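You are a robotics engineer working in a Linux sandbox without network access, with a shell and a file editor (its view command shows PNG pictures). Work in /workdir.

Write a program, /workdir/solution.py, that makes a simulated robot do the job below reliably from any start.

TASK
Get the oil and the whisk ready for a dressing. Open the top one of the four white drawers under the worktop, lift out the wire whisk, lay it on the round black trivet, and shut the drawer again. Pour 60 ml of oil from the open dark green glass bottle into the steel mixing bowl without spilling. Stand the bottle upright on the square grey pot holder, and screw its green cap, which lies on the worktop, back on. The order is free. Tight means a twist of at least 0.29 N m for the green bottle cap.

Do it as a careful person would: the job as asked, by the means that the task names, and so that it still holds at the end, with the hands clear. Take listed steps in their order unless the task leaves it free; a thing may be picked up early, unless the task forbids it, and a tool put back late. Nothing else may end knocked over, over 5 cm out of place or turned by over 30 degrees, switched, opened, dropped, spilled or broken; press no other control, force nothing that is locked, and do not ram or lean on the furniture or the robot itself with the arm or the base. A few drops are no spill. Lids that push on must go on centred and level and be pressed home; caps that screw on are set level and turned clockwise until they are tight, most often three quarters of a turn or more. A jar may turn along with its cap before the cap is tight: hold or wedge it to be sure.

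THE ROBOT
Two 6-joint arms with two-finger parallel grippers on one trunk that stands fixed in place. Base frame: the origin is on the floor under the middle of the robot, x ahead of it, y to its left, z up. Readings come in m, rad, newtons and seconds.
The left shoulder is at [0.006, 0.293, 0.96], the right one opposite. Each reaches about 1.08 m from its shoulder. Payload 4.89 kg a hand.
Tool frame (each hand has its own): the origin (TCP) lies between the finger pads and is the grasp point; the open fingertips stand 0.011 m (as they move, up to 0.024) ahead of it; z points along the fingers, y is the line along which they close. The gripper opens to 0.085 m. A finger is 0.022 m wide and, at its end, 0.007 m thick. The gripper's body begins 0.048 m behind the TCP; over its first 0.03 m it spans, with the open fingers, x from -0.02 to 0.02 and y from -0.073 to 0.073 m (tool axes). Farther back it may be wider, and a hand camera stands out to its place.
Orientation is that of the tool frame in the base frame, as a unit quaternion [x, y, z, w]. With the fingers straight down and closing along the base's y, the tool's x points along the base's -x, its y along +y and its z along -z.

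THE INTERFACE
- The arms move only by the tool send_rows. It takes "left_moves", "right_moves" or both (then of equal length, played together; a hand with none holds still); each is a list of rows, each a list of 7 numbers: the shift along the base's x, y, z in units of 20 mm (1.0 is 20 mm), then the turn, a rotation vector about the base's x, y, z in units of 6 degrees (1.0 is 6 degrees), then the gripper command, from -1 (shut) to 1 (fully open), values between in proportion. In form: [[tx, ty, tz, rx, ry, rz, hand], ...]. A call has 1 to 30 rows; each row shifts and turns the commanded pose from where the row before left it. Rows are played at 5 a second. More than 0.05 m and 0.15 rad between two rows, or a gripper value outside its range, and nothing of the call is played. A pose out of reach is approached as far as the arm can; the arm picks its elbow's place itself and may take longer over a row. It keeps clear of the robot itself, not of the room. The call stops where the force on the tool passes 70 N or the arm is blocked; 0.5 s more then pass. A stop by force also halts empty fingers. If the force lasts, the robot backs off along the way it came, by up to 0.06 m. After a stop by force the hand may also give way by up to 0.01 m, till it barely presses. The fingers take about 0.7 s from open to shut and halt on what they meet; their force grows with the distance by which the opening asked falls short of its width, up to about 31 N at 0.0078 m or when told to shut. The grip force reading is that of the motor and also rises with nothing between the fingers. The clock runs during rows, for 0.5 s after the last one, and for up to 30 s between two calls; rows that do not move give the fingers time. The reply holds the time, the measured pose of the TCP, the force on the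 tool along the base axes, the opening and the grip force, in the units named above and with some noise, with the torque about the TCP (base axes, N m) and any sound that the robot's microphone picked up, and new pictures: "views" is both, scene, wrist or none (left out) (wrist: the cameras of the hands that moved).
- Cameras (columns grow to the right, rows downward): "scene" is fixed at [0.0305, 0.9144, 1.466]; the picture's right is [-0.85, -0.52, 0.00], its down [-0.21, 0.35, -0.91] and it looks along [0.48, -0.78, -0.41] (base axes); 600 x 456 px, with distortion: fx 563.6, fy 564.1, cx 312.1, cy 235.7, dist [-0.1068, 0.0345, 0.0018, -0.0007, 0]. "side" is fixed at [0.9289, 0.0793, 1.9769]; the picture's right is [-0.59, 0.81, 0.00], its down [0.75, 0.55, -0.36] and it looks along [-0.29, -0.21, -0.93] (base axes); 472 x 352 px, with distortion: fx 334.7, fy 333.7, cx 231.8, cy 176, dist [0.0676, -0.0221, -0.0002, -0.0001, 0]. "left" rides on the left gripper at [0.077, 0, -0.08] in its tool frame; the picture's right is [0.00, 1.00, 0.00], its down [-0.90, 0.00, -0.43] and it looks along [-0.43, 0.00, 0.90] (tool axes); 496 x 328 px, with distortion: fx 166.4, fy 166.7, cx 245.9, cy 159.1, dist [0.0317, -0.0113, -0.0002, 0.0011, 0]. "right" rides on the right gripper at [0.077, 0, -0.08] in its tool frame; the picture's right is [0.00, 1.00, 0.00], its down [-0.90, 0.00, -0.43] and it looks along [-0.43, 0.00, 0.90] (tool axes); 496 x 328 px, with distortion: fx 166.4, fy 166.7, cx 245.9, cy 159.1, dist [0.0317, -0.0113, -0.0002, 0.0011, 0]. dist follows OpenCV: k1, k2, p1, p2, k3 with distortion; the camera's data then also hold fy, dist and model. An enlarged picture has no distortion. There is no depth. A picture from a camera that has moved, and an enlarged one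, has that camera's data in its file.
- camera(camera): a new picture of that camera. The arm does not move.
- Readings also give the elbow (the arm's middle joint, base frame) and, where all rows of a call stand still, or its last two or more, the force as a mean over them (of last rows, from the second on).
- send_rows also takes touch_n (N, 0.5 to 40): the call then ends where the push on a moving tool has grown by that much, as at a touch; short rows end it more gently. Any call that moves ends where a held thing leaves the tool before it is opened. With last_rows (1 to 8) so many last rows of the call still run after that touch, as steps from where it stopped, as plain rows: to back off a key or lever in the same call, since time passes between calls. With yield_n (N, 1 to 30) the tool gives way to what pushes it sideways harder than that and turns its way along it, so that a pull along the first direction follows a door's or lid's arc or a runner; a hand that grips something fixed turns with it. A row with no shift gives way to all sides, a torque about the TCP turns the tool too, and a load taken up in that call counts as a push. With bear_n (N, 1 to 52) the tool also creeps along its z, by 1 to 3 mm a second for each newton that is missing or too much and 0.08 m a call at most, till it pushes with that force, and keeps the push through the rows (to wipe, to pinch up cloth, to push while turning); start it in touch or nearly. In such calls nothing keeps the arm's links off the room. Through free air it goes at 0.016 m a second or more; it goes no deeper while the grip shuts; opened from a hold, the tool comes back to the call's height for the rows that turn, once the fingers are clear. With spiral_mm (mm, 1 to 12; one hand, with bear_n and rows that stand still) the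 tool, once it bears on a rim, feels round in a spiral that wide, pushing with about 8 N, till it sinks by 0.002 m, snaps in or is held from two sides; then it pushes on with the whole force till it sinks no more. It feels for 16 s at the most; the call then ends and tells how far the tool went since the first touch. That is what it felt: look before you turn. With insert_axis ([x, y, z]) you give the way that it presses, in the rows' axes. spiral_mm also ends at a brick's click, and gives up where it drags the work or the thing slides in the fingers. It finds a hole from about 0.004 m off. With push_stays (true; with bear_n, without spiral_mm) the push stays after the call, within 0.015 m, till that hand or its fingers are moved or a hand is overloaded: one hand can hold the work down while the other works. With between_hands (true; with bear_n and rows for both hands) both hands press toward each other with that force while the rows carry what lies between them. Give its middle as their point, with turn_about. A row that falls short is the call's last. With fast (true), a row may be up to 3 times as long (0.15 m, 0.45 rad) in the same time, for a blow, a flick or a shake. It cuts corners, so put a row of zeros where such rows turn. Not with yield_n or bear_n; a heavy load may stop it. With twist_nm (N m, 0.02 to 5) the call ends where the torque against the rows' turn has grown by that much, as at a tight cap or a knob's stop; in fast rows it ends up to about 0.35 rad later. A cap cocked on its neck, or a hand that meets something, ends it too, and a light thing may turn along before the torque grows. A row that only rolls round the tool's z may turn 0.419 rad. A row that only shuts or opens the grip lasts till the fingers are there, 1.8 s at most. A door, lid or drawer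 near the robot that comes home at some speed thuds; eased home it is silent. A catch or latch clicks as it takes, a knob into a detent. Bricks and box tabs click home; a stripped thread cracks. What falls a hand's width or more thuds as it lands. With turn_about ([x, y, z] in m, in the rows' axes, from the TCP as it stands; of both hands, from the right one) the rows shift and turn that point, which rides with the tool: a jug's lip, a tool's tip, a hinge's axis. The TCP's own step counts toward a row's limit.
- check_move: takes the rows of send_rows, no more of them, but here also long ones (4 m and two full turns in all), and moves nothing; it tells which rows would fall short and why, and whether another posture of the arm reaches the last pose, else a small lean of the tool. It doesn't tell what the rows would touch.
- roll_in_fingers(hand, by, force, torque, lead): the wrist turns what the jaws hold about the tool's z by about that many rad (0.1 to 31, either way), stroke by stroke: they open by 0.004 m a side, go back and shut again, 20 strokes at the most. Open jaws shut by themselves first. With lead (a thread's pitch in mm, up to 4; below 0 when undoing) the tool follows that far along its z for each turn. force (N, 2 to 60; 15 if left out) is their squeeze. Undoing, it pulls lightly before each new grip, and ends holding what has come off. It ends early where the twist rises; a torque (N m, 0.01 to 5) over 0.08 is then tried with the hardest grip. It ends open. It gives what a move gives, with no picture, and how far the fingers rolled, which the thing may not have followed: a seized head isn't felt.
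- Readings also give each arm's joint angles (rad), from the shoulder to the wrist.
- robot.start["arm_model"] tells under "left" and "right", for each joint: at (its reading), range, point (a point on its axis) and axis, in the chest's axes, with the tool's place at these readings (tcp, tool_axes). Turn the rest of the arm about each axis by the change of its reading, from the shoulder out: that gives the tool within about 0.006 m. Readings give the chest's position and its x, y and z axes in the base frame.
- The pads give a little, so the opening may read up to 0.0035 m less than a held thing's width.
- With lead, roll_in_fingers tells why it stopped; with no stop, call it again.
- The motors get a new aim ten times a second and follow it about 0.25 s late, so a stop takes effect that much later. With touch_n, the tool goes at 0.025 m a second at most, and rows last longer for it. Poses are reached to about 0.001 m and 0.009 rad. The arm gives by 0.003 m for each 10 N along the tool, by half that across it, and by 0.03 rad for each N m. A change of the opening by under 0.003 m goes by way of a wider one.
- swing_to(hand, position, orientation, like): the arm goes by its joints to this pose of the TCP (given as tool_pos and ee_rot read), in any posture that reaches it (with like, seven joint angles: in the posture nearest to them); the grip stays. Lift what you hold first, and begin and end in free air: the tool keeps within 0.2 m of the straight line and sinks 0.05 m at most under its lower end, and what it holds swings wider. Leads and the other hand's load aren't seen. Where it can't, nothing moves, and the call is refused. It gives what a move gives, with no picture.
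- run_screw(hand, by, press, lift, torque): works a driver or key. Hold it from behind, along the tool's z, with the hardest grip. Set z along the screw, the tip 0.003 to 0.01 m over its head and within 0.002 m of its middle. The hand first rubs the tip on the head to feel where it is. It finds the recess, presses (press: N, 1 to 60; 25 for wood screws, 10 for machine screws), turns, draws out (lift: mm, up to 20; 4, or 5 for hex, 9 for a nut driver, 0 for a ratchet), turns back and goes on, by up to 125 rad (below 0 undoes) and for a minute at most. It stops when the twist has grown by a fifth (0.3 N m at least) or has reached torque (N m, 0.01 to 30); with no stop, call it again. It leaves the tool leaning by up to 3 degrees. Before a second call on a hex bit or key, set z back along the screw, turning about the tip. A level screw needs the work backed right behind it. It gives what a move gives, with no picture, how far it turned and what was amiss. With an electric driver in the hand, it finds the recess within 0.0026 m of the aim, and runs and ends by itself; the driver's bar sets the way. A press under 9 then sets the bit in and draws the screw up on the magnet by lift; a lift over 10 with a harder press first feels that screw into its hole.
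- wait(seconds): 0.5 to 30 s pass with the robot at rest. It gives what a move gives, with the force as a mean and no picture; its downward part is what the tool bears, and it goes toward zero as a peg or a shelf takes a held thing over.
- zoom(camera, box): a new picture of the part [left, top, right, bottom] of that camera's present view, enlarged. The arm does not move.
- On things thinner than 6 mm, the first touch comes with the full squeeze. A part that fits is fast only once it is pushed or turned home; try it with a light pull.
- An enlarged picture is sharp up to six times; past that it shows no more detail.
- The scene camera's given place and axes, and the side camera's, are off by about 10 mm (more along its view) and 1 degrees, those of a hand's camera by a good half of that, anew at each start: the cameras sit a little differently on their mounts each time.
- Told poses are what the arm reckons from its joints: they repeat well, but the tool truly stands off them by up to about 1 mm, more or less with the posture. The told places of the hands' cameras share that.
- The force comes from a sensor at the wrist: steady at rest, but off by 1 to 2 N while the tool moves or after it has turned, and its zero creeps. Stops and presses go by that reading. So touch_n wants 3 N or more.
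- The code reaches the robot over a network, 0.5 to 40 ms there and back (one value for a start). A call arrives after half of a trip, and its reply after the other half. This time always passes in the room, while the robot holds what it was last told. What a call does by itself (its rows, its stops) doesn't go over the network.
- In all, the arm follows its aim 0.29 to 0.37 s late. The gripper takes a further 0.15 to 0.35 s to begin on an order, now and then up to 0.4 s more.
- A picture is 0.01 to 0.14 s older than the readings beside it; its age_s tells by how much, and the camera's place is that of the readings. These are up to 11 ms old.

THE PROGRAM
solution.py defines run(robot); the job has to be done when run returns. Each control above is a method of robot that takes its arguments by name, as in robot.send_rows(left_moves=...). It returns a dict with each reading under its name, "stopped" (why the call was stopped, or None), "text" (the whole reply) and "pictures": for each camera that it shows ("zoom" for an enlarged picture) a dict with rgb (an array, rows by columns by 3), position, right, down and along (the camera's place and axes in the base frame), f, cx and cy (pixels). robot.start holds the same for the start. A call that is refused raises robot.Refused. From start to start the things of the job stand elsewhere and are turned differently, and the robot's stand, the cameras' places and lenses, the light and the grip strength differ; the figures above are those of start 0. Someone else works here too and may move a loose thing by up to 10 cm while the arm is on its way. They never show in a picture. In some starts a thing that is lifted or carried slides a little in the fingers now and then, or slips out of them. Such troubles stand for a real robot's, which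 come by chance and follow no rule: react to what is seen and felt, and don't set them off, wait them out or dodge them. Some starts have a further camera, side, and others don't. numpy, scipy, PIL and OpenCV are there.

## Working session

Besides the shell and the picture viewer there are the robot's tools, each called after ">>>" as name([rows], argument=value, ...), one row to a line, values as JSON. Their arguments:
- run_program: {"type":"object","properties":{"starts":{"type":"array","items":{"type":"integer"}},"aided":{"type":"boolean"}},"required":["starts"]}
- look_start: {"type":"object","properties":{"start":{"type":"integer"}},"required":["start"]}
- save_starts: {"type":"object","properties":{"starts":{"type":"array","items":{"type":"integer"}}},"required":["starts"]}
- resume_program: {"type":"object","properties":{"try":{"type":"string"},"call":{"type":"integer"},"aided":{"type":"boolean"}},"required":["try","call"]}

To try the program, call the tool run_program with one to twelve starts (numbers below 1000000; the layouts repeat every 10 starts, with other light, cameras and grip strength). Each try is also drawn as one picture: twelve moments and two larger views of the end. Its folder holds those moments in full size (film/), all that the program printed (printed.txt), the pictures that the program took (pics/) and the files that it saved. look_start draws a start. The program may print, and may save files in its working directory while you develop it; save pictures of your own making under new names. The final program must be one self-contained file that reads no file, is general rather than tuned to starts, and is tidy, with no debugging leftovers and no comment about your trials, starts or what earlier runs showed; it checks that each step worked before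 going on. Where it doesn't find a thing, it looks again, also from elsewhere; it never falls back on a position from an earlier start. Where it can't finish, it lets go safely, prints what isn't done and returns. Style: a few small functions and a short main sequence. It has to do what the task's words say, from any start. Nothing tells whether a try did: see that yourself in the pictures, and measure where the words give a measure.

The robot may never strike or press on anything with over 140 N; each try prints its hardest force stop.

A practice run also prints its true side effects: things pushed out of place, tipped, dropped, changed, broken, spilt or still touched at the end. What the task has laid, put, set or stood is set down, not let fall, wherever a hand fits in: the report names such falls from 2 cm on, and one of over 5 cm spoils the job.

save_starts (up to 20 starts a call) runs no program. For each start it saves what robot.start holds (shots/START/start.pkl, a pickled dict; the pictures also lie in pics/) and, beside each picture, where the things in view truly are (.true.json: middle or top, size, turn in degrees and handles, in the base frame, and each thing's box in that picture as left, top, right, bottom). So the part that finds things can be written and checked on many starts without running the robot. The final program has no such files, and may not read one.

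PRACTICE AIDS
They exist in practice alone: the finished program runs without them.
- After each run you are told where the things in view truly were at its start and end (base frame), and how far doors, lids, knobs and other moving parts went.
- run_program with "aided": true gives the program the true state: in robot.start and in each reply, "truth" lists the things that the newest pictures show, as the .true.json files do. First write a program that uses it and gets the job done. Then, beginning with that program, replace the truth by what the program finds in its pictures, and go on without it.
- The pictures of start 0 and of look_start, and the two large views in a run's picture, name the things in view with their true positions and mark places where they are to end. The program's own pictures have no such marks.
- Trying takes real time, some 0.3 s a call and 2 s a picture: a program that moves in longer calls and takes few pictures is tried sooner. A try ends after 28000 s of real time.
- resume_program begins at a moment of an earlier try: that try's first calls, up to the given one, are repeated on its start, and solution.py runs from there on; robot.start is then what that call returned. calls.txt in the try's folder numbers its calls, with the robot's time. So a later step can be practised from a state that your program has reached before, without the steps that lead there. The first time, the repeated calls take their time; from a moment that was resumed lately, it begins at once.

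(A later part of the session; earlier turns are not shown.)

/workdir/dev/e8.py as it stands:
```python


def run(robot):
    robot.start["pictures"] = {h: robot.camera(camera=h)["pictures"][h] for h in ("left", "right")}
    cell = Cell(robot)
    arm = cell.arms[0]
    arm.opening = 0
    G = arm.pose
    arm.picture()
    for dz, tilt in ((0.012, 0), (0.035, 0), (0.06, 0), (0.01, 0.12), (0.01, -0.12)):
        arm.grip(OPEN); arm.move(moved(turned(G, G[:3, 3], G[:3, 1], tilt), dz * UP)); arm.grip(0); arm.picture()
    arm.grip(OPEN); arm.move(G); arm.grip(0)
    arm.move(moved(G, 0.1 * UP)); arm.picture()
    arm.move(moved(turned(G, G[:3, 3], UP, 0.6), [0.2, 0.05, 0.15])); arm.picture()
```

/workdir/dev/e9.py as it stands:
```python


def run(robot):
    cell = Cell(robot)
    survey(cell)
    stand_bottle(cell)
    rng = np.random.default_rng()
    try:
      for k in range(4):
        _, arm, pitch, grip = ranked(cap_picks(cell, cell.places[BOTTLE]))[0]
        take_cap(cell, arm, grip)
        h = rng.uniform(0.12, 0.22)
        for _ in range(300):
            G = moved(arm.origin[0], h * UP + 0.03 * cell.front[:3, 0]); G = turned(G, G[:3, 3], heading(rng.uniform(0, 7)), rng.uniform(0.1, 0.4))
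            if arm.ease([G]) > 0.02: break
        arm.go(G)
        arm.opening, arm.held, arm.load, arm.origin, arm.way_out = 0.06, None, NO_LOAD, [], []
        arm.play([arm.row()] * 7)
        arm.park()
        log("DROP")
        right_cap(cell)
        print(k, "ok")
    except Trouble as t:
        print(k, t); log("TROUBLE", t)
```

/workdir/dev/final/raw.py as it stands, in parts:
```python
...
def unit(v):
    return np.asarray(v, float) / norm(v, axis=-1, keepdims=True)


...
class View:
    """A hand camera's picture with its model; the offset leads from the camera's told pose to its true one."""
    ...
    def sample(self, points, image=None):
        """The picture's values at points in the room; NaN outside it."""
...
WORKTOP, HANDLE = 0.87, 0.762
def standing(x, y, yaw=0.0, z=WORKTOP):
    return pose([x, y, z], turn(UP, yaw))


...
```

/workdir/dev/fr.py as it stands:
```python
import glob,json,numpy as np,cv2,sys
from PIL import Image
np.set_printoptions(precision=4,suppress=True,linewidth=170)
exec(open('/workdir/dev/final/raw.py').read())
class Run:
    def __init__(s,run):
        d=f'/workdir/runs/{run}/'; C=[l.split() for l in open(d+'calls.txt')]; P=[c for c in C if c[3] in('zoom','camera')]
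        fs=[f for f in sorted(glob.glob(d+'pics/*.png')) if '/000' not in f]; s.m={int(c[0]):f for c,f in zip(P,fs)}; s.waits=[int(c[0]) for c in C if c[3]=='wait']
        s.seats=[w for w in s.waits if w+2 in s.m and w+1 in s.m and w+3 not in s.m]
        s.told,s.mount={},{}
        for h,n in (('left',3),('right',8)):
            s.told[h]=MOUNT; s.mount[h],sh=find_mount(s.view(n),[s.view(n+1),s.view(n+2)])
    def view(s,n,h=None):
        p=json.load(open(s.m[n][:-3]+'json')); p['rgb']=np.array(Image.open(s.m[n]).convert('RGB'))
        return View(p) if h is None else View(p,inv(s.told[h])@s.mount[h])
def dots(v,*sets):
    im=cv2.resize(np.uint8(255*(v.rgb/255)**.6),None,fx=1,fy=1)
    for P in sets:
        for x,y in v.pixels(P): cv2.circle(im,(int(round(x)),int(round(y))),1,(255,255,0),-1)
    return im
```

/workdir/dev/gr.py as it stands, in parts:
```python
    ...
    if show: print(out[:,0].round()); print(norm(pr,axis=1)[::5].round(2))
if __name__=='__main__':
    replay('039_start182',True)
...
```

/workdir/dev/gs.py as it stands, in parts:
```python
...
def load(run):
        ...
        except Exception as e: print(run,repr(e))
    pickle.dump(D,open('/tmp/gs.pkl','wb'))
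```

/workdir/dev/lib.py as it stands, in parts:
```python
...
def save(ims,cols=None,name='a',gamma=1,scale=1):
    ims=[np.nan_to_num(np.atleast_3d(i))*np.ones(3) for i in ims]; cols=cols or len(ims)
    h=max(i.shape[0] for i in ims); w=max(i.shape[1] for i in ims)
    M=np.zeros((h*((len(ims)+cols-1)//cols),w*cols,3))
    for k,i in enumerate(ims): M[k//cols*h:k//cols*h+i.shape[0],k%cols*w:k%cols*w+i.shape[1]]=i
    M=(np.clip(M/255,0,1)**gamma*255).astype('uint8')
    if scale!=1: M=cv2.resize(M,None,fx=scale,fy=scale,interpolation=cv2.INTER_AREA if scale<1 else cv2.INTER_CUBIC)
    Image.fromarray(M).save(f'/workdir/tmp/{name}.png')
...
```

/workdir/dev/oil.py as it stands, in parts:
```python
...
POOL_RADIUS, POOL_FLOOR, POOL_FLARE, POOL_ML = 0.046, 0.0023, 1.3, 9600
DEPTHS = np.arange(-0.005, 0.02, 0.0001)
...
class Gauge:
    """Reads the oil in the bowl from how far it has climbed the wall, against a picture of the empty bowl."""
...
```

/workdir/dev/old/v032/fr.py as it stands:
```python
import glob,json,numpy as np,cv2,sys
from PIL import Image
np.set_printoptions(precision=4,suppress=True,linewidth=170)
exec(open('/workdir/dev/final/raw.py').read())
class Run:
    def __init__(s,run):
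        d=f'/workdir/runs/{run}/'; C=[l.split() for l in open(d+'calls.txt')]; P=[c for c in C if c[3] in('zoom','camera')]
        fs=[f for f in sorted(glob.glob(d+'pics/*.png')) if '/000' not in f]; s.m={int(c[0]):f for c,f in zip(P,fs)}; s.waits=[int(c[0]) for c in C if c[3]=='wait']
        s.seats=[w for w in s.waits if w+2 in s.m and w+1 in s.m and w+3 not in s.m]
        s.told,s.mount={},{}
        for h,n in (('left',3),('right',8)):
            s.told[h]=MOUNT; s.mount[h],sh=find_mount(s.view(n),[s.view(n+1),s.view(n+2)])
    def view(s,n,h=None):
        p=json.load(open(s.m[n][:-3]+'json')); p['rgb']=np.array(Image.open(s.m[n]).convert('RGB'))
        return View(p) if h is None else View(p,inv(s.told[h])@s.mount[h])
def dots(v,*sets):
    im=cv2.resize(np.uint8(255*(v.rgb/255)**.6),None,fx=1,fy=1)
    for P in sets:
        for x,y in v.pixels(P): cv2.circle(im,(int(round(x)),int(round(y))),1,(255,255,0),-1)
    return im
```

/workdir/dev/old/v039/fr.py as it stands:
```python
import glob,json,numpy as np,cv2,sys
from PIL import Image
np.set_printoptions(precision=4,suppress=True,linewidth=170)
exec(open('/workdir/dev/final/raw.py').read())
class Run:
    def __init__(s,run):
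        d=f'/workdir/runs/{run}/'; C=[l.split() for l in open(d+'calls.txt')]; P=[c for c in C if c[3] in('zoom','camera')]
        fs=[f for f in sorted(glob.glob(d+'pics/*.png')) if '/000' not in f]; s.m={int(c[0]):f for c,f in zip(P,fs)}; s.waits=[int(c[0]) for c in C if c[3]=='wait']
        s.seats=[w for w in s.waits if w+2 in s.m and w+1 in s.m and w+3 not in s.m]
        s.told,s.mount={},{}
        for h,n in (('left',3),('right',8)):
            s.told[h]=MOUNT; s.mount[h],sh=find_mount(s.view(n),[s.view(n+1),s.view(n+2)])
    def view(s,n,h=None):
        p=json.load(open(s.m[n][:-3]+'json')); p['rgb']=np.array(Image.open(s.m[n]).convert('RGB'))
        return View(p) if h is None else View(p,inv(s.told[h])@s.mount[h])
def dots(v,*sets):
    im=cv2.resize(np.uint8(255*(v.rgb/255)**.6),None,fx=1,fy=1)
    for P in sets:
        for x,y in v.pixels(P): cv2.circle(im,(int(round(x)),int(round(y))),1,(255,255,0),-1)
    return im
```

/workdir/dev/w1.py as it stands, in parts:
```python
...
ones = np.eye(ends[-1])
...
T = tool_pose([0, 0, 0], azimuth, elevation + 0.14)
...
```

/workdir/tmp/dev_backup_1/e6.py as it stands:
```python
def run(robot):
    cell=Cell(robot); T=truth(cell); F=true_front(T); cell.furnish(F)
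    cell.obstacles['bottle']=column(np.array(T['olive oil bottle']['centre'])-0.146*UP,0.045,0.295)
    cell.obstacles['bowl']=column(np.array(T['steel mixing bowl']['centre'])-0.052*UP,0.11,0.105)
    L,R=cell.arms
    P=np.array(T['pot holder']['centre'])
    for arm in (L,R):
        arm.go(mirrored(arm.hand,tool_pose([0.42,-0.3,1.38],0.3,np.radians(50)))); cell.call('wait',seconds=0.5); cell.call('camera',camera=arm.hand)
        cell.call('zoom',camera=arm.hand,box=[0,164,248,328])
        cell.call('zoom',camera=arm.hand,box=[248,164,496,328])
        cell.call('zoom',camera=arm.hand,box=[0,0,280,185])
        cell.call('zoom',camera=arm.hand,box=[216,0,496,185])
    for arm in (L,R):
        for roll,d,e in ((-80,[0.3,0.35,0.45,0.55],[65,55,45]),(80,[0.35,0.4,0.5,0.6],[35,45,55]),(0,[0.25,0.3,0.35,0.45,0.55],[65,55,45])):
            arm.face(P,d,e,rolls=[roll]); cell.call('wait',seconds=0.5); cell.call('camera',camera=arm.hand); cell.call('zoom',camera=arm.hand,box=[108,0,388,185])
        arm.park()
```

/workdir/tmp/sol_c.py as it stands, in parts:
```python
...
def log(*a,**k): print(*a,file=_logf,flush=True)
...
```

```bash
cd /workdir/dev; cat > gt.py <<'E'
from gr import *
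import pickle
from scipy.optimize import least_squares
D=pickle.load(open('/tmp/gs.pkl','rb'))
def V(d): v=View.__new__(View); v.__dict__=d; return v
def gauge(d):
    cur=[V(d['zero'])]; arm=types.SimpleNamespace(look=lambda *a,**k:cur[0],screens=lambda:(np.array([[9.,9,9]]),np.array([.001])),cell=types.SimpleNamespace())
    g=Gauge(arm,standing(*d['xy'])); fl=g.wall[50]; A=np.c_[2*fl[:,:2],np.ones(len(fl))]; c=np.linalg.lstsq(A,(fl[:,:2]**2).sum(1),rcond=None)[0][:2]
    return g,cur,c
def edge(d,g):
    ch=np.mean([np.nan_to_num(np.log((V(v).sample(g.wall)+8)/(g.empty+8))) for v in d['set']],0); ch-=ch[-30:].mean(0)
    n=ndimage.uniform_filter1d(norm(ch,axis=2),3,axis=1)
    k0=np.where(np.median(n,1)>0.16)[0].max(); P=[]
    for j in range(n.shape[1]):
        seg=n[k0-25:k0+30,j]; top=np.percentile(seg[:30],80)
        if top<0.14 or seg[-6:].max()>0.1: continue
        k=np.where(seg>0.13)[0].max(); top=seg[max(k-8,0):k+1].max(); k=np.where(seg>top/2)[0].max()
        P.append(g.wall[k0-25+k,j])
    return np.array(P),9600*DEPTHS[k0]
if __name__=='__main__':
  R=[];T=[]
  for run in sorted(D,key=lambda r:(r[-1],r[-3:])):
    d=D[run]; g,cur,c=gauge(d); P,ml=edge(d,g); e=cur[0].eye
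    def res(x,c=c):
        z=WORKTOP+POOL_FLOOR+x[2]; Q=e+(P-e)*((z-e[2])/(P[:,2]-e[2]))[:,None]
        return norm(Q[:,:2]-c-x[:2],axis=1)-(POOL_RADIUS+POOL_FLARE*x[2])
    f=least_squares(res,[0,0,.006],loss='cauchy',f_scale=.0003)
    f2=least_squares(lambda x:res([0,0,x[0]],d['xy']),[.006],loss='soft_l1',f_scale=.0003)
    away=unit((np.r_[c,0]-e)[:2]); side=np.array([-away[1],away[0]])
    o=(9600*f.x[2],9600*f2.x[0],ml,d['printed'] or 57,1000*(c-d['xy'])@away,1000*(c-d['xy'])@side,1000*(c+f.x[:2]-d['xy'])@away); R.append(o)
    print(run[-3:],'free %.0f rim %.0f replay %.0f printed %d floor-rim %.1f %.1f pool-rim %.1f'%o)
    a=np.radians(np.arange(-120,120,1.))+np.arctan2(away[1],away[0]); rr=np.arange(0.062,0.038,-0.0002)
    G=np.dstack([c[0]+rr[:,None]*np.cos(a),c[1]+rr[:,None]*np.sin(a),WORKTOP+POOL_FLOOR+np.maximum(rr-POOL_RADIUS,0)[:,None]/POOL_FLARE+0*a])
    t=np.hstack([np.nan_to_num(v.sample(G)) for v in (cur[0],V(d['set'][0]))]); t=np.uint8(np.clip(t/np.median(t)*110,0,255)).copy()
    t[80,::12]=(255,0,0); t[39,::12]=(255,0,0); cv2.putText(t,run[-3:],(2,12),0,.45,(255,255,0)); T.append(t)
  R=np.array(R); print(R.mean(0),R.std(0)); print(np.corrcoef(R.T).round(2))
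  T+=[T[0]*0]*(-len(T)%4); Image.fromarray(np.vstack([np.hstack(T[i:i+4]) for i in range(0,len(T),4)])).save('/tmp/gt.png')
E
python3 gt.py
```

```text
130 free 55 rim 59 replay 60 printed 60 floor-rim -0.2 -1.5 pool-rim 1.2
140 free 56 rim 58 replay 59 printed 58 floor-rim 0.2 0.2 pool-rim 0.9
150 free 54 rim 58 replay 59 printed 59 floor-rim 0.1 -0.1 pool-rim 1.2
160 free 51 rim 52 replay 60 printed 58 floor-rim -0.5 -1.4 pool-rim 0.6
170 free 56 rim 56 replay 58 printed 58 floor-rim -0.3 0.6 pool-rim 0.3
180 free 56 rim 56 replay 60 printed 60 floor-rim -0.4 0.3 pool-rim 0.1
131 free 63 rim 65 replay 68 printed 58 floor-rim -0.6 -1.3 pool-rim 0.5
141 free 62 rim 63 replay 69 printed 59 floor-rim -1.5 -0.9 pool-rim 0.2
161 free 58 rim 59 replay 61 printed 60 floor-rim -0.6 -1.4 pool-rim 0.1
171 free 65 rim 68 replay 71 printed 59 floor-rim -0.4 -1.5 pool-rim 0.8
181 free 53 rim 58 replay 57 printed 57 floor-rim 0.4 -1.6 pool-rim 1.3
132 free 58 rim 57 replay 59 printed 58 floor-rim -1.0 0.7 pool-rim -0.2
142 free 68 rim 70 replay 64 printed 60 floor-rim 2.2 -1.5 pool-rim 0.6
152 free 60 rim 60 replay 60 printed 58 floor-rim -1.0 0.7 pool-rim -0.2
162 free 60 rim 60 replay 61 printed 61 floor-rim -0.9 0.2 pool-rim -0.1
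172 free 66 rim 66 replay 68 printed 63 floor-rim -1.1 0.3 pool-rim -0.1
182 free 58 rim 56 replay 59 printed 57 floor-rim -0.8 0.1 pool-rim -0.3
133 free 63 rim 64 replay 60 printed 59 floor-rim 1.4 0.6 pool-rim 0.3
143 free 62 rim 63 replay 59 printed 59 floor-rim 1.3 0.7 pool-rim 0.2
163 free 60 rim 59 replay 56 printed 56 floor-rim 1.3 0.4 pool-rim -0.1
173 free 63 rim 63 replay 59 printed 60 floor-rim 1.2 -0.1 pool-rim 0.9
183 free 66 rim 67 replay 65 printed 64 floor-rim 0.8 0.6 pool-rim 1.0
134 free 65 rim 68 replay 59 printed 59 floor-rim 2.5 1.4 pool-rim 1.0
144 free 60 rim 62 replay 57 printed 57 floor-rim 1.7 0.8 pool-rim 0.7
164 free 63 rim 65 replay 60 printed 60 floor-rim 1.8 0.3 pool-rim 0.7
174 free 66 rim 66 replay 67 printed 63 floor-rim 0.1 0.7 pool-rim 0.5
184 free 62 rim 63 replay 58 printed 58 floor-rim 1.6 0.9 pool-rim 0.5
135 free 56 rim 59 replay 59 printed 58 floor-rim 1.1 -0.3 pool-rim 1.3
145 free 61 rim 61 replay 62 printed 60 floor-rim -0.2 0.9 pool-rim 0.0
165 free 60 rim 59 replay 61 printed 58 floor-rim -0.4 0.9 pool-rim -0.2
175 free 57 rim 57 replay 59 printed 58 floor-rim -0.2 0.7 pool-rim -0.1
185 free 59 rim 59 replay 61 printed 60 floor-rim -0.4 0.9 pool-rim -0.1
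136 free 56 rim 57 replay 60 printed 60 floor-rim -1.1 0.1 pool-rim 0.2
146 free 65 rim 68 replay 60 printed 60 floor-rim 3.0 0.1 pool-rim 1.0
166 free 64 rim 66 replay 61 printed 61 floor-rim 1.3 0.2 pool-rim 1.0
176 free 56 rim 60 replay 58 printed 59 floor-rim 0.3 0.1 pool-rim 1.3
186 free 58 rim 62 replay 57 printed 58 floor-rim 1.4 0.1 pool-rim 1.0
137 free 66 rim 66 replay 64 printed 63 floor-rim 1.1 0.6 pool-rim 0.1
147 free 62 rim 61 replay 58 printed 58 floor-rim 1.5 0.7 pool-rim -0.1
167 free 61 rim 60 replay 61 printed 60 floor-rim -0.5 0.2 pool-rim -0.1
177 free 67 rim 65 replay 63 printed 61 floor-rim 0.9 0.9 pool-rim -0.2
187 free 64 rim 65 replay 65 printed 63 floor-rim 0.0 -0.5 pool-rim 0.3
138 free 73 rim 73 replay 66 printed 57 floor-rim 2.6 -1.9 pool-rim 0.5
148 free 74 rim 73 replay 55 printed 57 floor-rim 2.8 2.0 pool-rim 0.2
168 free 53 rim 53 replay 59 printed 58 floor-rim -1.5 -1.0 pool-rim 0.1
178 free 71 rim 72 replay 55 printed 58 floor-rim 1.8 3.4 pool-rim 0.4
188 free 58 rim 57 replay 60 printed 60 floor-rim -0.2 -1.1 pool-rim -0.3
139 free 66 rim 70 replay 61 printed 60 floor-rim 1.7 -1.7 pool-rim 1.3
149 free 65 rim 67 replay 62 printed 62 floor-rim 1.2 -1.0 pool-rim 0.8
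169 free 62 rim 63 replay 60 printed 60 floor-rim 0.4 -1.5 pool-rim 0.3
179 free 64 rim 69 replay 62 printed 60 floor-rim 1.5 -1.0 pool-rim 1.3
189 free 59 rim 61 replay 58 printed 59 floor-rim 0.6 -1.2 pool-rim 0.6
[61.2504 62.4563 60.72   59.3462  0.507  -0.0183  0.4491] [4.9481 4.9623 3.6647 1.7638 1.152  1.0536 0.4993]
[[ 1.    0.94  0.37  0.29  0.58  0.22 -0.04]
 [ 0.94  1.    0.34  0.27  0.69  0.09  0.29]
 [ 0.37  0.34  1.    0.56 -0.28 -0.39 -0.07]
 [ 0.29  0.27  0.56  1.   -0.09 -0.05  0.04]
 [ 0.58  0.69 -0.28 -0.09  1.    0.19  0.44]
 [ 0.22  0.09 -0.39 -0.05  0.19  1.   -0.31]
 [-0.04  0.29 -0.07  0.04  0.44 -0.31  1.  ]]
```

View /tmp/gt.png

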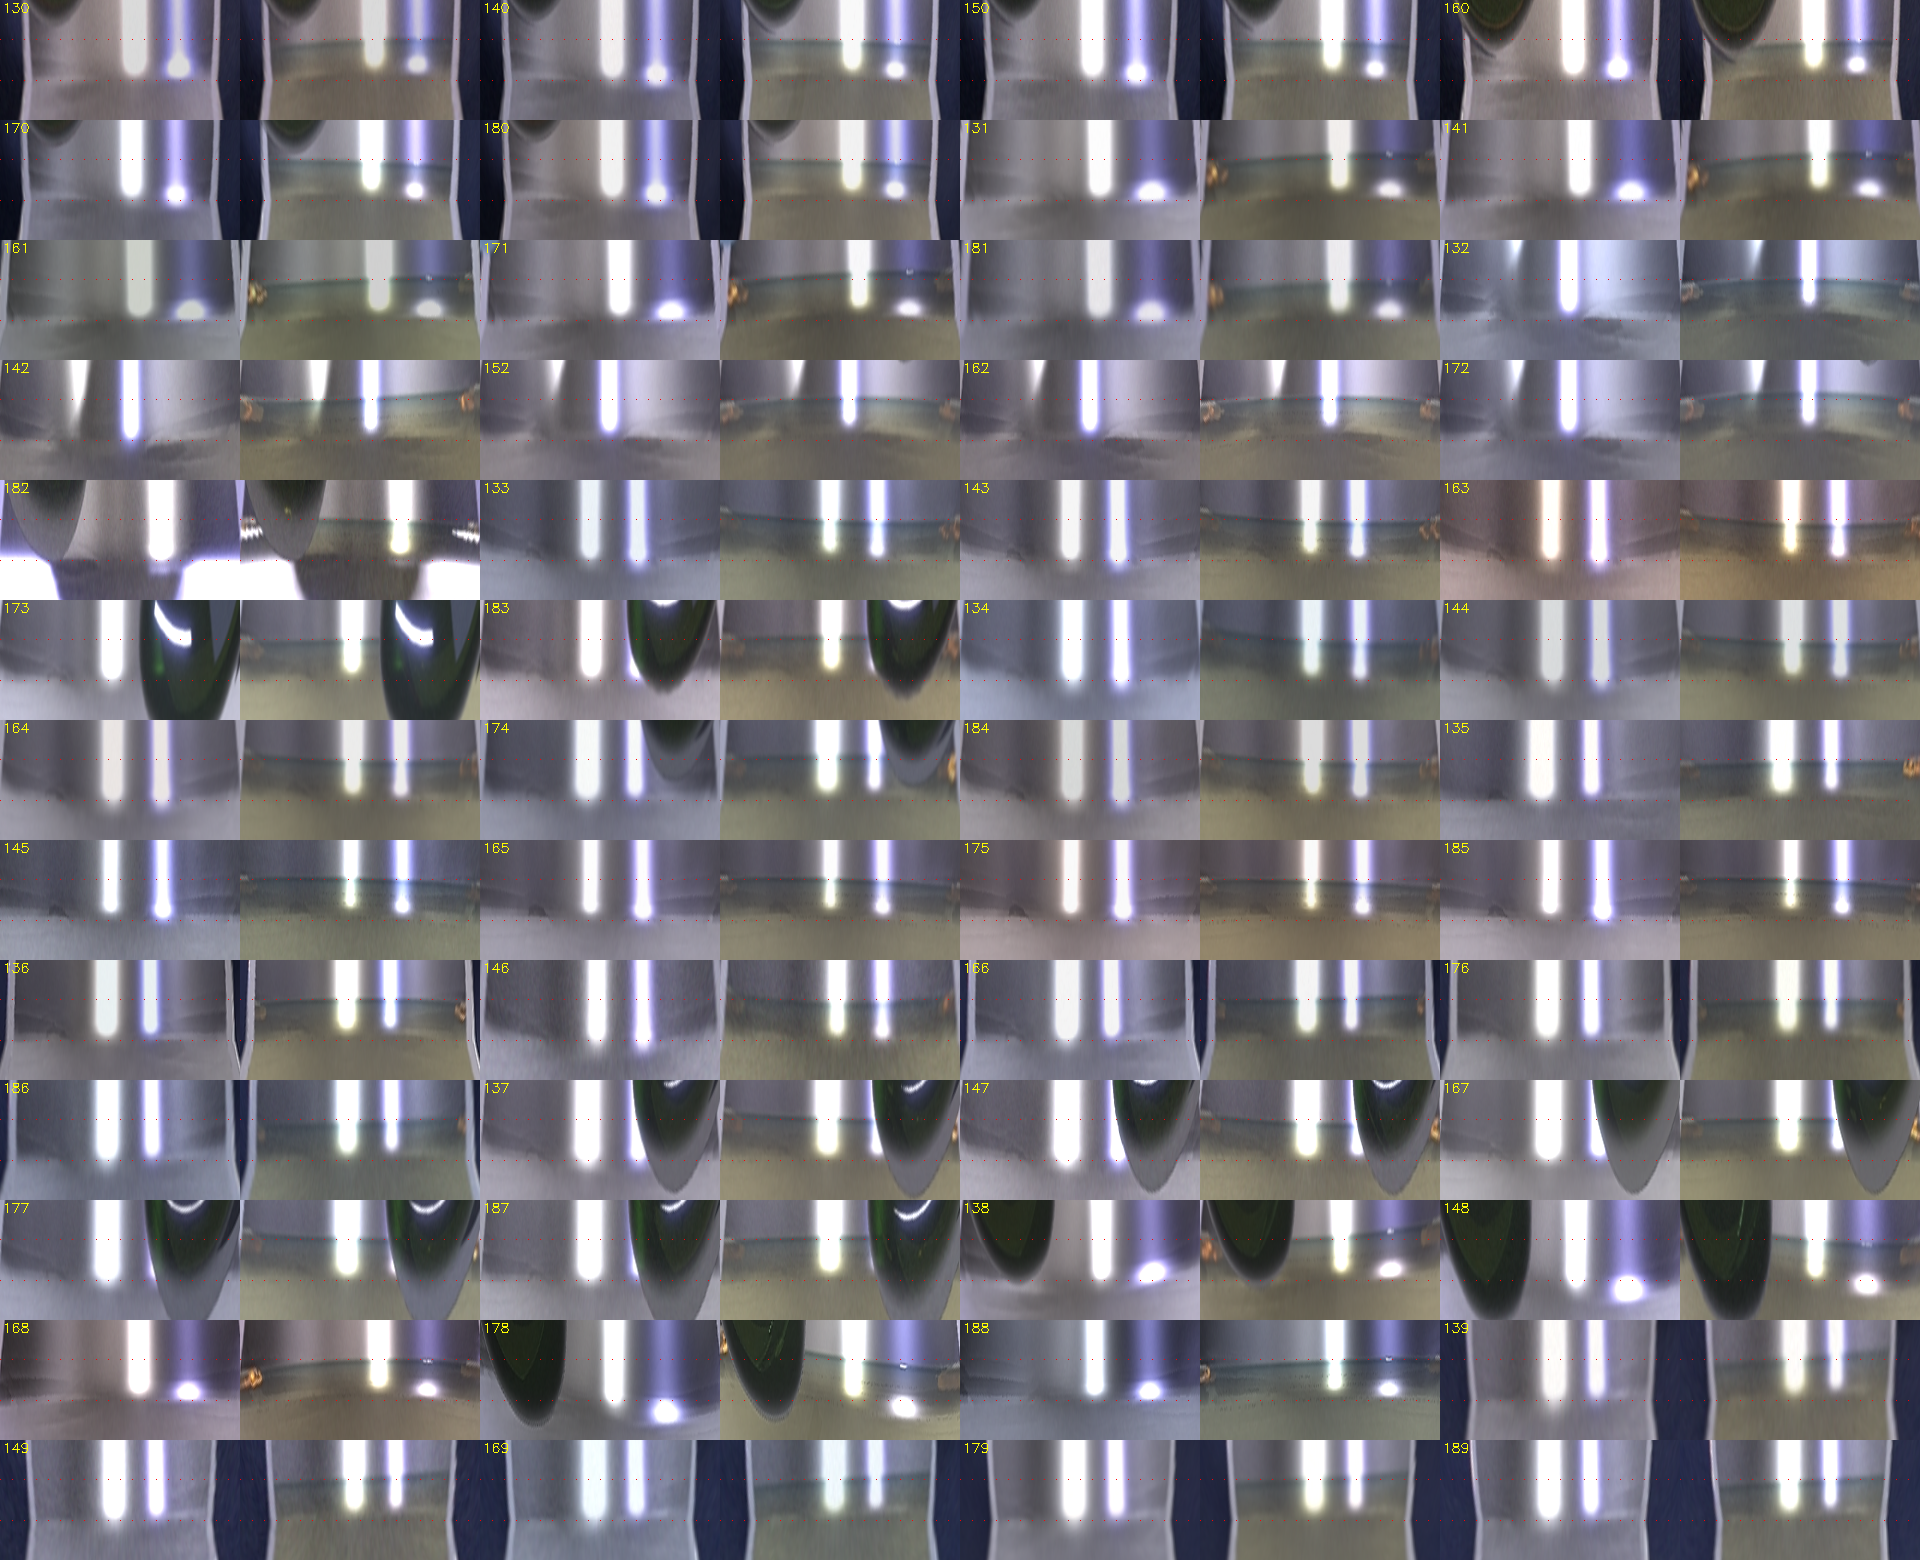

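```bash
cd /workdir/dev; ls -tr | tr '\n' ' '; echo; grep -l "POOL_ML\|9600" *.py old/*/*.py | head -20; grep -il "weigh" ../runs/*/printed.txt | head -40 | tr '\n' ' '; grep -ih "weigh" ../runs/*/printed.txt | head -40
```

```text
drawer0.py e2.py e3.py bottle0.py e4.py lg e6.py parts.txt mk mock.py d2.py d3.py dbg.py mocks plans d1.py errs.py mkdata.py t2.py mkw.py ed.py t3.py pl e7.py t4.py e8.py lib.py th.py tp.py tcap.py e9.py mock2.py t.py final wrap.py w1.py fit.py mount.py counter.py w2.py drawer.py view.py survey.py strip.py replay.py cmp.py kin.py motion.py stubs_cap.py arm.py fr.py e10.py e11.py undef.py things.py main0.py e12.py stubs.py e14.py e13.py e15.py cap.py e16.py capl old g_tmp.py gr.py gr2.py gr3.py gr4.py gr5.py gr6.py oil.py cell.py gr7.py gr8.py gr9.py gs.py gt.py 
gr5.py
gr6.py
gr9.py
gt.py
oil.py
w2.py
old/v023/oil.py
old/v023/solution.py
old/v026/oil.py
old/v026/solution.py
old/v027/oil.py
old/v027/solution.py
old/v032/oil.py
old/v032/solution.py
old/v032/w2.py
old/v039/oil.py
old/v039/solution.py
old/v039/w2.py
```

```bash
cd /workdir; ls; ls runs | tr '\n' ' ' | cut -c1-1500; echo; for f in dev/e3.py dev/e4.py dev/e6.py dev/e7.py dev/e8.py dev/e9.py; do echo "## $f"; grep -n -i "force\|pour\|oil" $f | head -12 | cut -c1-220; done; ls /tmp/*.py 2>/dev/null | tr '\n' ' '; python3 - <<'E'
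import json,glob
f=glob.glob('/workdir/shots/0/**/*.true.json',recursive=True)[:4]
for x in f[:4]:
    j=json.load(open(x)); 
    for t in (j if isinstance(j,list) else j.get('things',j)):
        if 'bowl' in str(t) or 'bottle' in str(t): print(t)
    break
E
```

```text
dev
mont.py
pics
runs
shots
solution.py
start0
tmp
002_start0 003_start2 004_start0 004_start1 004_start2 004_start9 005_start10 005_start11 005_start12 005_start13 005_start14 005_start15 005_start16 005_start17 005_start18 005_start19 006_start1 006_start2 006_start4 007_start0 007_start1 007_start4 008_start12 008_start2 008_start22 009_start0 009_start1 009_start18 009_start2 009_start22 009_start3 009_start4 009_start5 009_start6 009_start7 009_start8 009_start9 010_start20 010_start21 010_start23 010_start24 010_start25 010_start26 010_start27 010_start28 010_start29 010_start32 011_start30 011_start31 011_start33 011_start34 011_start35 011_start36 011_start37 011_start38 011_start39 011_start42 012_start40 012_start41 012_start43 012_start44 012_start45 012_start46 012_start47 012_start48 012_start49 012_start52 013_start45 013_start54 013_start59 014_start44 014_start45 014_start50 014_start51 014_start53 014_start56 014_start57 014_start58 014_start62 014_start64 014_start65 014_start69 015_start70 015_start71 015_start72 015_start73 015_start74 015_start75 015_start76 015_start77 015_start78 015_start79 016_start71 016_start80 016_start81 016_start82 016_start83 016_start84 016_start85 016_start86 016_start87 016_start88 016_start89 016_start92 017_start85 018_start100 018_start101 018_start102 018_start103 018_start104 018_start105 018_start106 018_start107 018_start108 018_start109 018_start115 018_start119 019_start0 019_start1 019_start2 019_start3 019_start4 019_start5 019_start6 019_start7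 019_start8 019_star

## dev/e3.py
5:        pk=pick_plans(arm,foot,yaw+np.arange(-2,2)*np.pi/2,g); pp=pour_plans(arm,bowl,g)
10:    T=truth(cell); log(T['olive oil bottle'],foot)
15:    log(truth(cell)['olive oil bottle'])
23:        zoom_on(cell,w.hand,arm.pose[:3,3],0.17); log(truth(cell)['olive oil bottle'])
## dev/e4.py
36:    C.go(cap_pose(top+0.025*UP,a,pitch)); cell.call('camera',camera=C.hand); T=truth(cell); log(T['green bottle cap'],T['olive oil bottle'])
37:    top=np.array(T['olive oil bottle']['centre'])+0.146*UP
45:        zoom_on(cell,'scene',top,0.05); T=truth(cell); log(T['green bottle cap'],T['olive oil bottle']['yaw'])
## dev/e6.py
3:    cell.obstacles['bottle']=column(np.array(T['olive oil bottle']['centre'])-0.146*UP,0.045,0.295)
## dev/e7.py
12:    log("WEIGH", len(LOG) + 1, cell.poured)
28:    tipped = ready_to_pour(cell, arm)
## dev/e8.py
## dev/e9.py
/tmp/a.py {'name': 'olive oil bottle', 'centre': [0.932, 0.04, 1.016], 'size': [0.07, 0.07, 0.292], 'yaw': 148.0, 'tilt': 0, 'foot_top_z': [0.87, 1.162], 'box': [203, 283, 235, 318]}
{'name': 'steel mixing bowl', 'centre': [1.065, -0.307, 0.922], 'size': [0.22, 0.217, 0.105], 'yaw': -49.0, 'tilt': 0, 'foot_top_z': [0.87, 0.975], 'box': [54, 227, 134, 307]}
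```

```bash
cd /workdir; cat dev/e7.py; grep -l WEIGH runs/*/printed.txt; ls tmp | tr '\n' ' ' | cut -c1-2500; echo; for r in $(ls -d runs/*); do n=$(grep -c -i "W0\|W1\|mass\|gram\|WEIGH" $r/printed.txt); [ $n -gt 0 ] && echo $r $n; done; ls runs | grep -v "^0[0-9][0-9]_start"; ls runs | cut -c1-3 | uniq -c | tr '\n' ' '
```

```text
def weigh(cell, arm):
    F = cell.front
    opts = [(merit(arm.ease([B @ arm.hold, moved(B @ arm.hold, .07 * UP)], ignore=["bottle"], load=NO_LOAD, opening=OPEN), .03, abs(a - .68) * 10), B) for a in (.64, .66, .68) for u in (.39, .42) for yaw in np.radians(range(0, 360, 10)) for B in [F @ standing(a, u, yaw, .89)]]
    B, = best(opts, "weigh")
    arm.go(moved(B @ arm.hold, .07 * UP), upright=True)
    arm.move(moved(B @ arm.hold, .03 * UP))
    arm.set_down(B @ arm.hold)
    arm.grip(OPEN); cell.call("wait", seconds=2.5)
    pts = placed(F, np.array([[.53, .33, .89], [.63, .46, .89], [.53, .46, .89], [.63, .33, .89]]))
    log("WEIGH", len(LOG) + 1, cell.poured)
    arm.other.look(pts, blanked=False)
    v = View(cell.robot.start["pictures"]["scene"]); p = v.pixels(pts).mean(0)
    cell.call("zoom", camera="scene", box=[int(x) for x in (*(p - [50, 38]), *(p + [50, 38]))])
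    G = arm.pose
    if arm.ease([level_back(G, .05)], ignore=["bottle"], load=NO_LOAD) > 0:
        arm.move(level_back(G, .05)); arm.look(pts, blanked=False); arm.move(G, speed=.05)
    arm.grip(0); arm.move(moved(arm.pose, .07 * UP), speed=.07)


def run(robot):
    global WANTED
    cell = Cell(robot)
    survey(cell)
    arm = fetch_bottle(cell)
    weigh(cell, arm)
    tipped = ready_to_pour(cell, arm)
    way = [tipped(tilt) for tilt in np.linspace(0, POISED, 11)]
    gauge = None
    for WANTED in (50, 65, 100):
        arm.go(way[0], upright=True); arm.move(*way)
        if gauge is None:
            cell.confirm(BOWL); gauge = Gauge(arm.other, cell.places[BOWL])
        trickle(cell, arm, tipped, gauge)
        arm.move(*way[::-1])
        weigh(cell, arm)
a.png b.png ba.pkl ba2.pkl data10.pkl data11.pkl dev_backup_1 h0.txt h1.txt lay.py log.txt lst.py m0 m1 m10 m1000 m1001 m1002 m1003 m1004 m1005 m1006 m1007 m1008 m1009 m1010 m1011 m1012 m1013 m1014 m1015 m1016 m1017 m1018 m1019 m1020 m1021 m1022 m1023 m1024 m1025 m1026 m1027 m1028 m1029 m1030 m1031 m1032 m1033 m1034 m1035 m1036 m1037 m1038 m1039 m1040 m1041 m1042 m1043 m1044 m1045 m1046 m1047 m1048 m1049 m1050 m1051 m1052 m1053 m1054 m1055 m1056 m1057 m1058 m1059 m1060 m1061 m1062 m1063 m1064 m1065 m1066 m1067 m1068 m1069 m1070 m1071 m1072 m1073 m1074 m1075 m1076 m1077 m1078 m1079 m1080 m1081 m1082 m1083 m1084 m1085 m1086 m1087 m1088 m1089 m1090 m1091 m1092 m1093 m1094 m1095 m1096 m1097 m1098 m1099 m11 m12 m13 m134 m137 m139 m14 m15 m16 m17 m18 m184 m189 m19 m2 m20 m2000 m2001 m2002 m2003 m2004 m2005 m2006 m2007 m2008 m2009 m2010 m2011 m2012 m2013 m2014 m2015 m2016 m2017 m2018 m2019 m2020 m2021 m2022 m2023 m2024 m2025 m2026 m2027 m2028 m2029 m2030 m2031 m2032 m2033 m2034 m2035 m2036 m2037 m2038 m2039 m2040 m2041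 m2042 m2043 m2044 m2045 m2046 m2047 m2048 m2049 m2050 m2051 m2052 m2053 m2054 m2055 m2056 m2057 m2058 m2059 m2060 m2061 m2062 m2063 m2064 m2065 m2066 m2067 m2068 m2069 m2070 m2071 m2072 m2073 m2074 m2075 m2076 m2077 m2078 m2079 m2080 m2081 m2082 m2083 m2084 m2085 m2086 m2087 m2088 m2089 m2090 m2091 m2092 m2093 m2094 m2095 m2096 m2097 m2098 m2099 m21 m22 m23 m239 m24 m25 m26 m27 m28 m289 m29 m3 m30 m3000 m3001 m3002 m3003 m3004 m3005 m3006 m3007 m3008 m3009 m3010 m3011 m3012 m3013 m3014 m3015 m3016 m3017 m3018 m3019 m3020 m3021 m3022 m3023 m3024 m3025 m3026 m3027 m3028 m3029 m3030 m3031 m3032 m3033 m3034 m3035 m3036 m3037 m3038 m3039 m3040 m3041 m3042 m3043 m3044 m3045 m3046 m3047 m3048 m3049 m3050 m3051 m3052 m3053 m3054 m3055 m3056 m3057 m3058 m3059 m31 m32 m33 m34 m35 m36 m37 m38 m39 m4 m40 m41 m42 m43 m44 m45 m46 m47 m48 m49 m5 m50 m51 m52 m53 m54 m55 m56 m57 m58 m59 m6 m7 m8 m84 m87 m89 m9 m_scene.png m_side.png mocks.txt mocks1000.txt mocks2000.txt mocks3000.txt mounts.pkl n.pkl o.pkl o1 r15689 r15691 r15697 r15699 r15705 r15707 r15713 r15715 r15722 r15724 r15730 r15732 r15738 r15740 r15746 r15748 r15755 r15757 r15763 r15765 sol_a.py sol_b.py sol_c.py whisk.pkl x 

      1 002       1 003       4 004      10 005       3 006       3 007       3 008      12 009      10 010      10 011      10 012       3 013      12 014      10 015      12 016       1 017      12 018      10 019       6 020       6 021       5 022      10 023      10 025      12 026      10 027       1 028       1 029       1 030       1 031      10 032       8 033       8 034       2 035       6 036       4 037       2 038      10 039 
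```

```bash
cd /workdir; for r in runs/00[5678]_*; do echo "$r $(wc -l < $r/printed.txt) $(ls $r | tr '\n' ' ') $(ls $r/pics | wc -l)"; done; grep -rl "WEIGH" runs --include=*.txt --include=*.log | head; ls tmp | grep -v "^m[0-9]" | tr '\n' ' '
```

```text
runs/005_start10 0 call002.pkl call003.pkl call005.pkl call006.pkl call008.pkl call010.pkl call012.pkl call014.pkl call017.pkl call019.pkl call021.pkl call023.pkl call026.pkl call028.pkl call033.pkl call038.pkl call039.pkl calls.txt film film.png log.txt pics printed.txt solution.py  42
runs/005_start11 0 call002.pkl call003.pkl call005.pkl call006.pkl call008.pkl call010.pkl call012.pkl call014.pkl call017.pkl call019.pkl call021.pkl call023.pkl call026.pkl call028.pkl call033.pkl call038.pkl call039.pkl calls.txt film film.png log.txt pics printed.txt solution.py  42
runs/005_start12 0 call002.pkl call003.pkl call005.pkl call006.pkl call008.pkl call010.pkl call012.pkl call014.pkl call017.pkl call019.pkl call021.pkl call023.pkl call026.pkl call028.pkl call032.pkl call037.pkl call038.pkl calls.txt film film.png log.txt pics printed.txt solution.py  42
runs/005_start13 0 call002.pkl call003.pkl call005.pkl call006.pkl call008.pkl call010.pkl call012.pkl call014.pkl call017.pkl call019.pkl call021.pkl call023.pkl call026.pkl call028.pkl call033.pkl call038.pkl call039.pkl calls.txt film film.png log.txt pics printed.txt solution.py  42
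runs/005_start14 0 call002.pkl call003.pkl call005.pkl call006.pkl call008.pkl call010.pkl call012.pkl call014.pkl call017.pkl call019.pkl call021.pkl call023.pkl call026.pkl call028.pkl call033.pkl call038.pkl call039.pkl calls.txt film film.png log.txt pics printed.txt solution.py  42
runs/005_start15 0 call002.pkl call003.pkl call005.pkl call006.pkl call008.pkl call010.pkl call012.pkl call014.pkl call017.pkl call019.pkl call021.pkl call023.pkl call026.pkl call028.pkl call033.pkl call038.pkl call039.pkl calls.txt film film.png log.txt pics printed.txt solution.py  42
runs/005_start16 0 call002.pkl call003.pkl call005.pkl call006.pkl call008.pkl call010.pkl call012.pkl call014.pkl call017.pkl call019.pkl call021.pkl call023.pkl call026.pkl call028.pkl call033.pkl call038.pkl call039.pkl calls.txt film film.png log.txt pics printed.txt solution.py  42
runs/005_start17 0 call002.pkl call003.pkl call005.pkl call006.pkl call008.pkl call010.pkl call012.pkl call014.pkl call017.pkl call019.pkl call021.pkl call023.pkl call026.pkl call028.pkl call033.pkl call038.pkl call039.pkl calls.txt film film.png log.txt pics printed.txt solution.py  42
runs/005_start18 0 call002.pkl call003.pkl call005.pkl call006.pkl call008.pkl call010.pkl call012.pkl call014.pkl call017.pkl call019.pkl call021.pkl call023.pkl call026.pkl call028.pkl call032.pkl call037.pkl call038.pkl calls.txt film film.png log.txt pics printed.txt solution.py  42
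runs/005_start19 0 call002.pkl call003.pkl call005.pkl call006.pkl call008.pkl call010.pkl call012.pkl call014.pkl call017.pkl call019.pkl call021.pkl call023.pkl call026.pkl call028.pkl call033.pkl call038.pkl call039.pkl calls.txt film film.png log.txt pics printed.txt solution.py  42
runs/006_start1 0 call003.pkl call005.pkl call010.pkl call013.pkl call014.pkl call015.pkl call016.pkl call019.pkl call020.pkl call021.pkl call023.pkl call024.pkl call025.pkl call027.pkl call028.pkl call029.pkl call031.pkl call032.pkl call033.pkl call035.pkl call036.pkl call037.pkl call039.pkl call040.pkl call041.pkl call043.pkl call044.pkl call045.pkl call047.pkl call048.pkl call049.pkl call051.pkl call052.pkl call053.pkl call055.pkl call056.pkl call057.pkl call059.pkl call060.pkl call061.pkl call063.pkl call064.pkl call065.pkl call067.pkl call068.pkl call069.pkl call071.pkl call072.pkl call073.pkl call075.pkl call076.pkl call077.pkl call079.pkl call080.pkl call081.pkl call084.pkl call085.pkl call086.pkl call087.pkl call088.pkl calls.txt film film.png log.txt pics printed.txt solution.py  128
runs/006_start2 0 call003.pkl call005.pkl call010.pkl call013.pkl call014.pkl call015.pkl call016.pkl call019.pkl call020.pkl call021.pkl call023.pkl call024.pkl call025.pkl call027.pkl call028.pkl call029.pkl call031.pkl call032.pkl call033.pkl call035.pkl call036.pkl call037.pkl call039.pkl call040.pkl call041.pkl call043.pkl call044.pkl call045.pkl call047.pkl call048.pkl call049.pkl call051.pkl call052.pkl call053.pkl call055.pkl call056.pkl call057.pkl call059.pkl call060.pkl call061.pkl call063.pkl call064.pkl call065.pkl call067.pkl call068.pkl call069.pkl call071.pkl call072.pkl call073.pkl call075.pkl call076.pkl call077.pkl call079.pkl call080.pkl call081.pkl call084.pkl call085.pkl call086.pkl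 call087.pkl call088.pkl calls.txt film film.png log.txt pics printed.txt solution.py  128
runs/006_start4 0 call003.pkl call005.pkl call010.pkl call013.pkl call014.pkl call015.pkl call016.pkl call019.pkl call020.pkl call021.pkl call023.pkl call024.pkl call025.pkl call027.pkl call028.pkl call029.pkl call031.pkl call032.pkl call033.pkl call035.pkl call036.pkl call037.pkl call039.pkl call040.pkl call041.pkl call043.pkl call044.pkl call045.pkl call047.pkl call048.pkl call049.pkl call051.pkl call052.pkl call053.pkl call055.pkl call056.pkl call057.pkl call059.pkl call060.pkl call061.pkl call063.pkl call064.pkl call065.pkl call067.pkl call068.pkl call069.pkl call071.pkl call072.pkl call073.pkl call075.pkl call076.pkl call077.pkl call079.pkl call080.pkl call081.pkl call084.pkl call085.pkl call086.pkl call087.pkl call088.pkl calls.txt film film.png log.txt pics printed.txt solution.py  128
runs/007_start0 11 call014.pkl calls.txt film film.png log.txt pics printed.txt solution.py  10
runs/007_start1 0 call014.pkl call016.pkl call019.pkl call021.pkl call027.pkl call029.pkl call030.pkl call031.pkl call033.pkl call034.pkl call046.pkl call061.pkl call076.pkl call091.pkl call106.pkl call119.pkl calls.txt film film.png log.txt pics printed.txt solution.py  40
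runs/007_start4 0 call014.pkl call016.pkl call019.pkl call021.pkl call027.pkl call029.pkl call030.pkl call031.pkl call033.pkl call034.pkl call046.pkl call061.pkl call076.pkl call091.pkl call104.pkl calls.txt film film.png log.txt pics printed.txt solution.py  38
runs/008_start12 0 calls.txt film film.png log.txt pics printed.txt probe.pkl solution.py  8
runs/008_start2 0 calls.txt film film.png log.txt pics printed.txt probe.pkl solution.py  8
runs/008_start22 0 calls.txt film film.png log.txt pics printed.txt probe.pkl solution.py  8
runs/013_start59/log.txt
runs/013_start54/log.txt
runs/013_start45/log.txt
a.png b.png ba.pkl ba2.pkl data10.pkl data11.pkl dev_backup_1 h0.txt h1.txt lay.py log.txt lst.py m_scene.png m_side.png mocks.txt mocks1000.txt mocks2000.txt mocks3000.txt mounts.pkl n.pkl o.pkl o1 r15689 r15691 r15697 r15699 r15705 r15707 r15713 r15715 r15722 r15724 r15730 r15732 r15738 r15740 r15746 r15748 r15755 r15757 r15763 r15765 sol_a.py sol_b.py sol_c.py whisk.pkl x 
```

```bash
cd /workdir; for r in runs/013_*; do echo "## $r $(ls $r | grep -v call0 | tr '\n' ' ' | cut -c1-200)"; grep -n "WEIGH\|zero\|mount\|plan watch" $r/log.txt | cut -c1-200; cat $r/printed.txt | tail -2; grep -n wait $r/calls.txt | tr '\n' ';'; echo; head -12 $r/calls.txt | awk '{printf "%s ",$4}'; echo; done; sed -n '/^class Gauge/,/^def pour_oil/p' runs/013_start45/solution.py
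```

```text
## runs/013_start45 call100.pkl call102.pkl call104.pkl call106.pkl call108.pkl call110.pkl call112.pkl call114.pkl call116.pkl call118.pkl call120.pkl call122.pkl call124.pkl call126.pkl call128.pkl call130.pkl call132.
6:mount 1.0 (array([-0.    ,  0.0061, -0.013 ]), array([ 0.0038, -0.0065, -0.0086]))
12:mount 1.0 (array([-0.0011, -0.001 ,  0.0021]), array([-0.0024, -0.0073,  0.0018]))
73:WEIGH 57 0.0
87:plan watch 0.52 52
95:zero 158 0.77250046 -0.0006499999999999284 0.0013500000000000179 0.0
255:WEIGH 156 53.50462729109133
380:WEIGH 226 57.30183694682739
529:WEIGH 308 74.25345212082532
2:2 3.1 s wait;7:7 6.7 s wait;56:56 47.2 s wait;146:146 110.0 s wait;155:155 133.9 s wait;216:216 181.7 s wait;225:225 201.4 s wait;298:298 253.7 s wait;307:307 275.6 s wait;
send_rows wait camera zoom zoom send_rows wait camera zoom zoom camera camera 
## runs/013_start54 call101.pkl call103.pkl call105.pkl call107.pkl call109.pkl call111.pkl call113.pkl call115.pkl call117.pkl call119.pkl call121.pkl call123.pkl call125.pkl call127.pkl call129.pkl call131.pkl call133.
6:mount 1.0 (array([ 0.0059,  0.001 , -0.004 ]), array([-0.0057,  0.0027, -0.006 ]))
12:mount 1.0 (array([-0.0042,  0.0007,  0.0084]), array([-0.0055, -0.0041,  0.0018]))
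74:WEIGH 58 0.0
88:plan watch 0.62 51
96:zero 149 0.74827516 0.0006500000000000394 0.0021499999999999853 0.0
252:WEIGH 155 49.778918273531666
377:WEIGH 225 53.50462729109133
538:WEIGH 313 77.38418042445267
2:2 3.1 s wait;7:7 6.9 s wait;57:57 48.4 s wait;145:145 109.2 s wait;154:154 127.0 s wait;215:215 171.5 s wait;224:224 188.7 s wait;303:303 237.1 s wait;312:312 252.9 s wait;
send_rows wait camera zoom zoom send_rows wait camera zoom zoom camera camera 
## runs/013_start59 call101.pkl call103.pkl call105.pkl call107.pkl call109.pkl call111.pkl call113.pkl call115.pkl call117.pkl call119.pkl call121.pkl call123.pkl call125.pkl call127.pkl call129.pkl call131.pkl call133.
6:mount 0.9903536977491961 (array([-0.0028, -0.0022,  0.0033]), array([ 0.0109, -0.0011, -0.0071]))
12:mount 1.0 (array([ 0.0056, -0.0046,  0.0003]), array([0.0008, 0.0005, 0.0075]))
74:WEIGH 58 0.0
88:plan watch 0.83 45
96:zero 102 0.8247188 0.0015000000000000568 0.0 0.0
256:WEIGH 157 57.30183694682739
389:WEIGH 231 59.22746688567498
550:WEIGH 319 76.33589484547235
2:2 3.1 s wait;7:7 7.3 s wait;57:57 53.7 s wait;147:147 115.6 s wait;156:156 133.4 s wait;221:221 179.7 s wait;230:230 198.2 s wait;309:309 250.0 s wait;318:318 268.5 s wait;
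send_rows wait camera zoom zoom send_rows wait camera zoom zoom camera camera 
class Gauge:
    """Reads the oil in the bowl from how far it has climbed the wall, against a picture of the empty bowl."""

    def __init__(self, arm, bowl):
        self.arm, self.region, self.yellowest = arm, placed(bowl, ring(0.085, 0.01)), 0.0
        view, floor = self.look(), ring(POOL_RADIUS, POOL_FLOOR, count=240)
        eye = view.eye - bowl[:3, 3]
        at_rim = floor + (eye - floor) * (0.105 - POOL_FLOOR) / (eye[2] - POOL_FLOOR)
        floor = floor[(norm(at_rim[:, :2], axis=1) < 0.102) & ~behind(view.eye, bowl[:3, 3] + floor * [1.2, 1.2, 1], *arm.screens())]
        middle, clarity = find_circles(view, bowl[:3, 3], floor, (0.014, 0.014, 0)) if len(floor) > 30 else (None, 0)
        log("zero", len(floor), clarity, *(middle - bowl[:3, 3] if clarity else ()))
        if clarity < 0.2:
            raise Trouble("the bowl's floor doesn't show")
        self.wall = middle + floor + DEPTHS[:, None, None] * (POOL_FLARE * unit(floor * [1, 1, 0]) + UP)
        self.empty = np.log(view.sample(self.wall) + 8)

    def look(self):
        return self.arm.look(self.region, blanked=False)

    def read(self):
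        """Millilitres. While oil runs in, the pool is yellower and its clear edge doesn't show."""
        change = np.nan_to_num(np.log(self.look().sample(self.wall) + 8) - self.empty)
        dry = change[-30:].mean(0)
        profile = np.median(change - dry, 1)
        wet, yellow = norm(profile, axis=1) > 0.16, np.mean(profile[:30, 1] - profile[:30, 2])
        self.yellowest = max(self.yellowest, yellow)
        depth = DEPTHS[wet].max(initial=0) + 0.0016 * (yellow > 0.7 * self.yellowest) if yellow > 0.07 else 0.0
        radius = POOL_RADIUS + POOL_FLARE * depth
        volume = 1e6 * np.pi / 3 * depth * (POOL_RADIUS ** 2 + POOL_RADIUS * radius + radius ** 2)
        log("oil", self.arm.cell.state["time_s"], round(depth * 1000, 1), round(volume, 1), np.median(np.abs(dry - np.median(dry, 0))).round(3), round(yellow, 2))
        return volume


def trickle(cell, arm, tipped, gauge):
    """Tip the bottle by small steps, keeping the flow thin, till the bowl is about to hold what is wanted; then tip it back."""
    tilt, flow = POISED, 0.0
    while cell.poured + 2.5 + 0.3 * flow < WANTED and tilt < 104:
        step, before, then = np.clip(0.08 * (5 - flow), -0.6, 0.4), cell.poured, cell.state["time_s"]
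        arm.play([arm.row(*difference(tipped(tilt), tipped(tilt + step)))])
        tilt, cell.poured = tilt + step, gauge.read()
        flow = (cell.poured - before) / (cell.state["time_s"] - then)
        log("tilt", round(tilt, 2), round(flow, 1))
    back = [tipped(angle) for angle in np.linspace(tilt, POISED, int((tilt - POISED) / 6) + 2)]
    arm.play([arm.row(*difference(A, B)) for A, B in zip(back, back[1:])])
    cell.call("wait", seconds=3)
    cell.poured = np.median([gauge.read() for _ in range(3)])


def pour_oil(cell):
```

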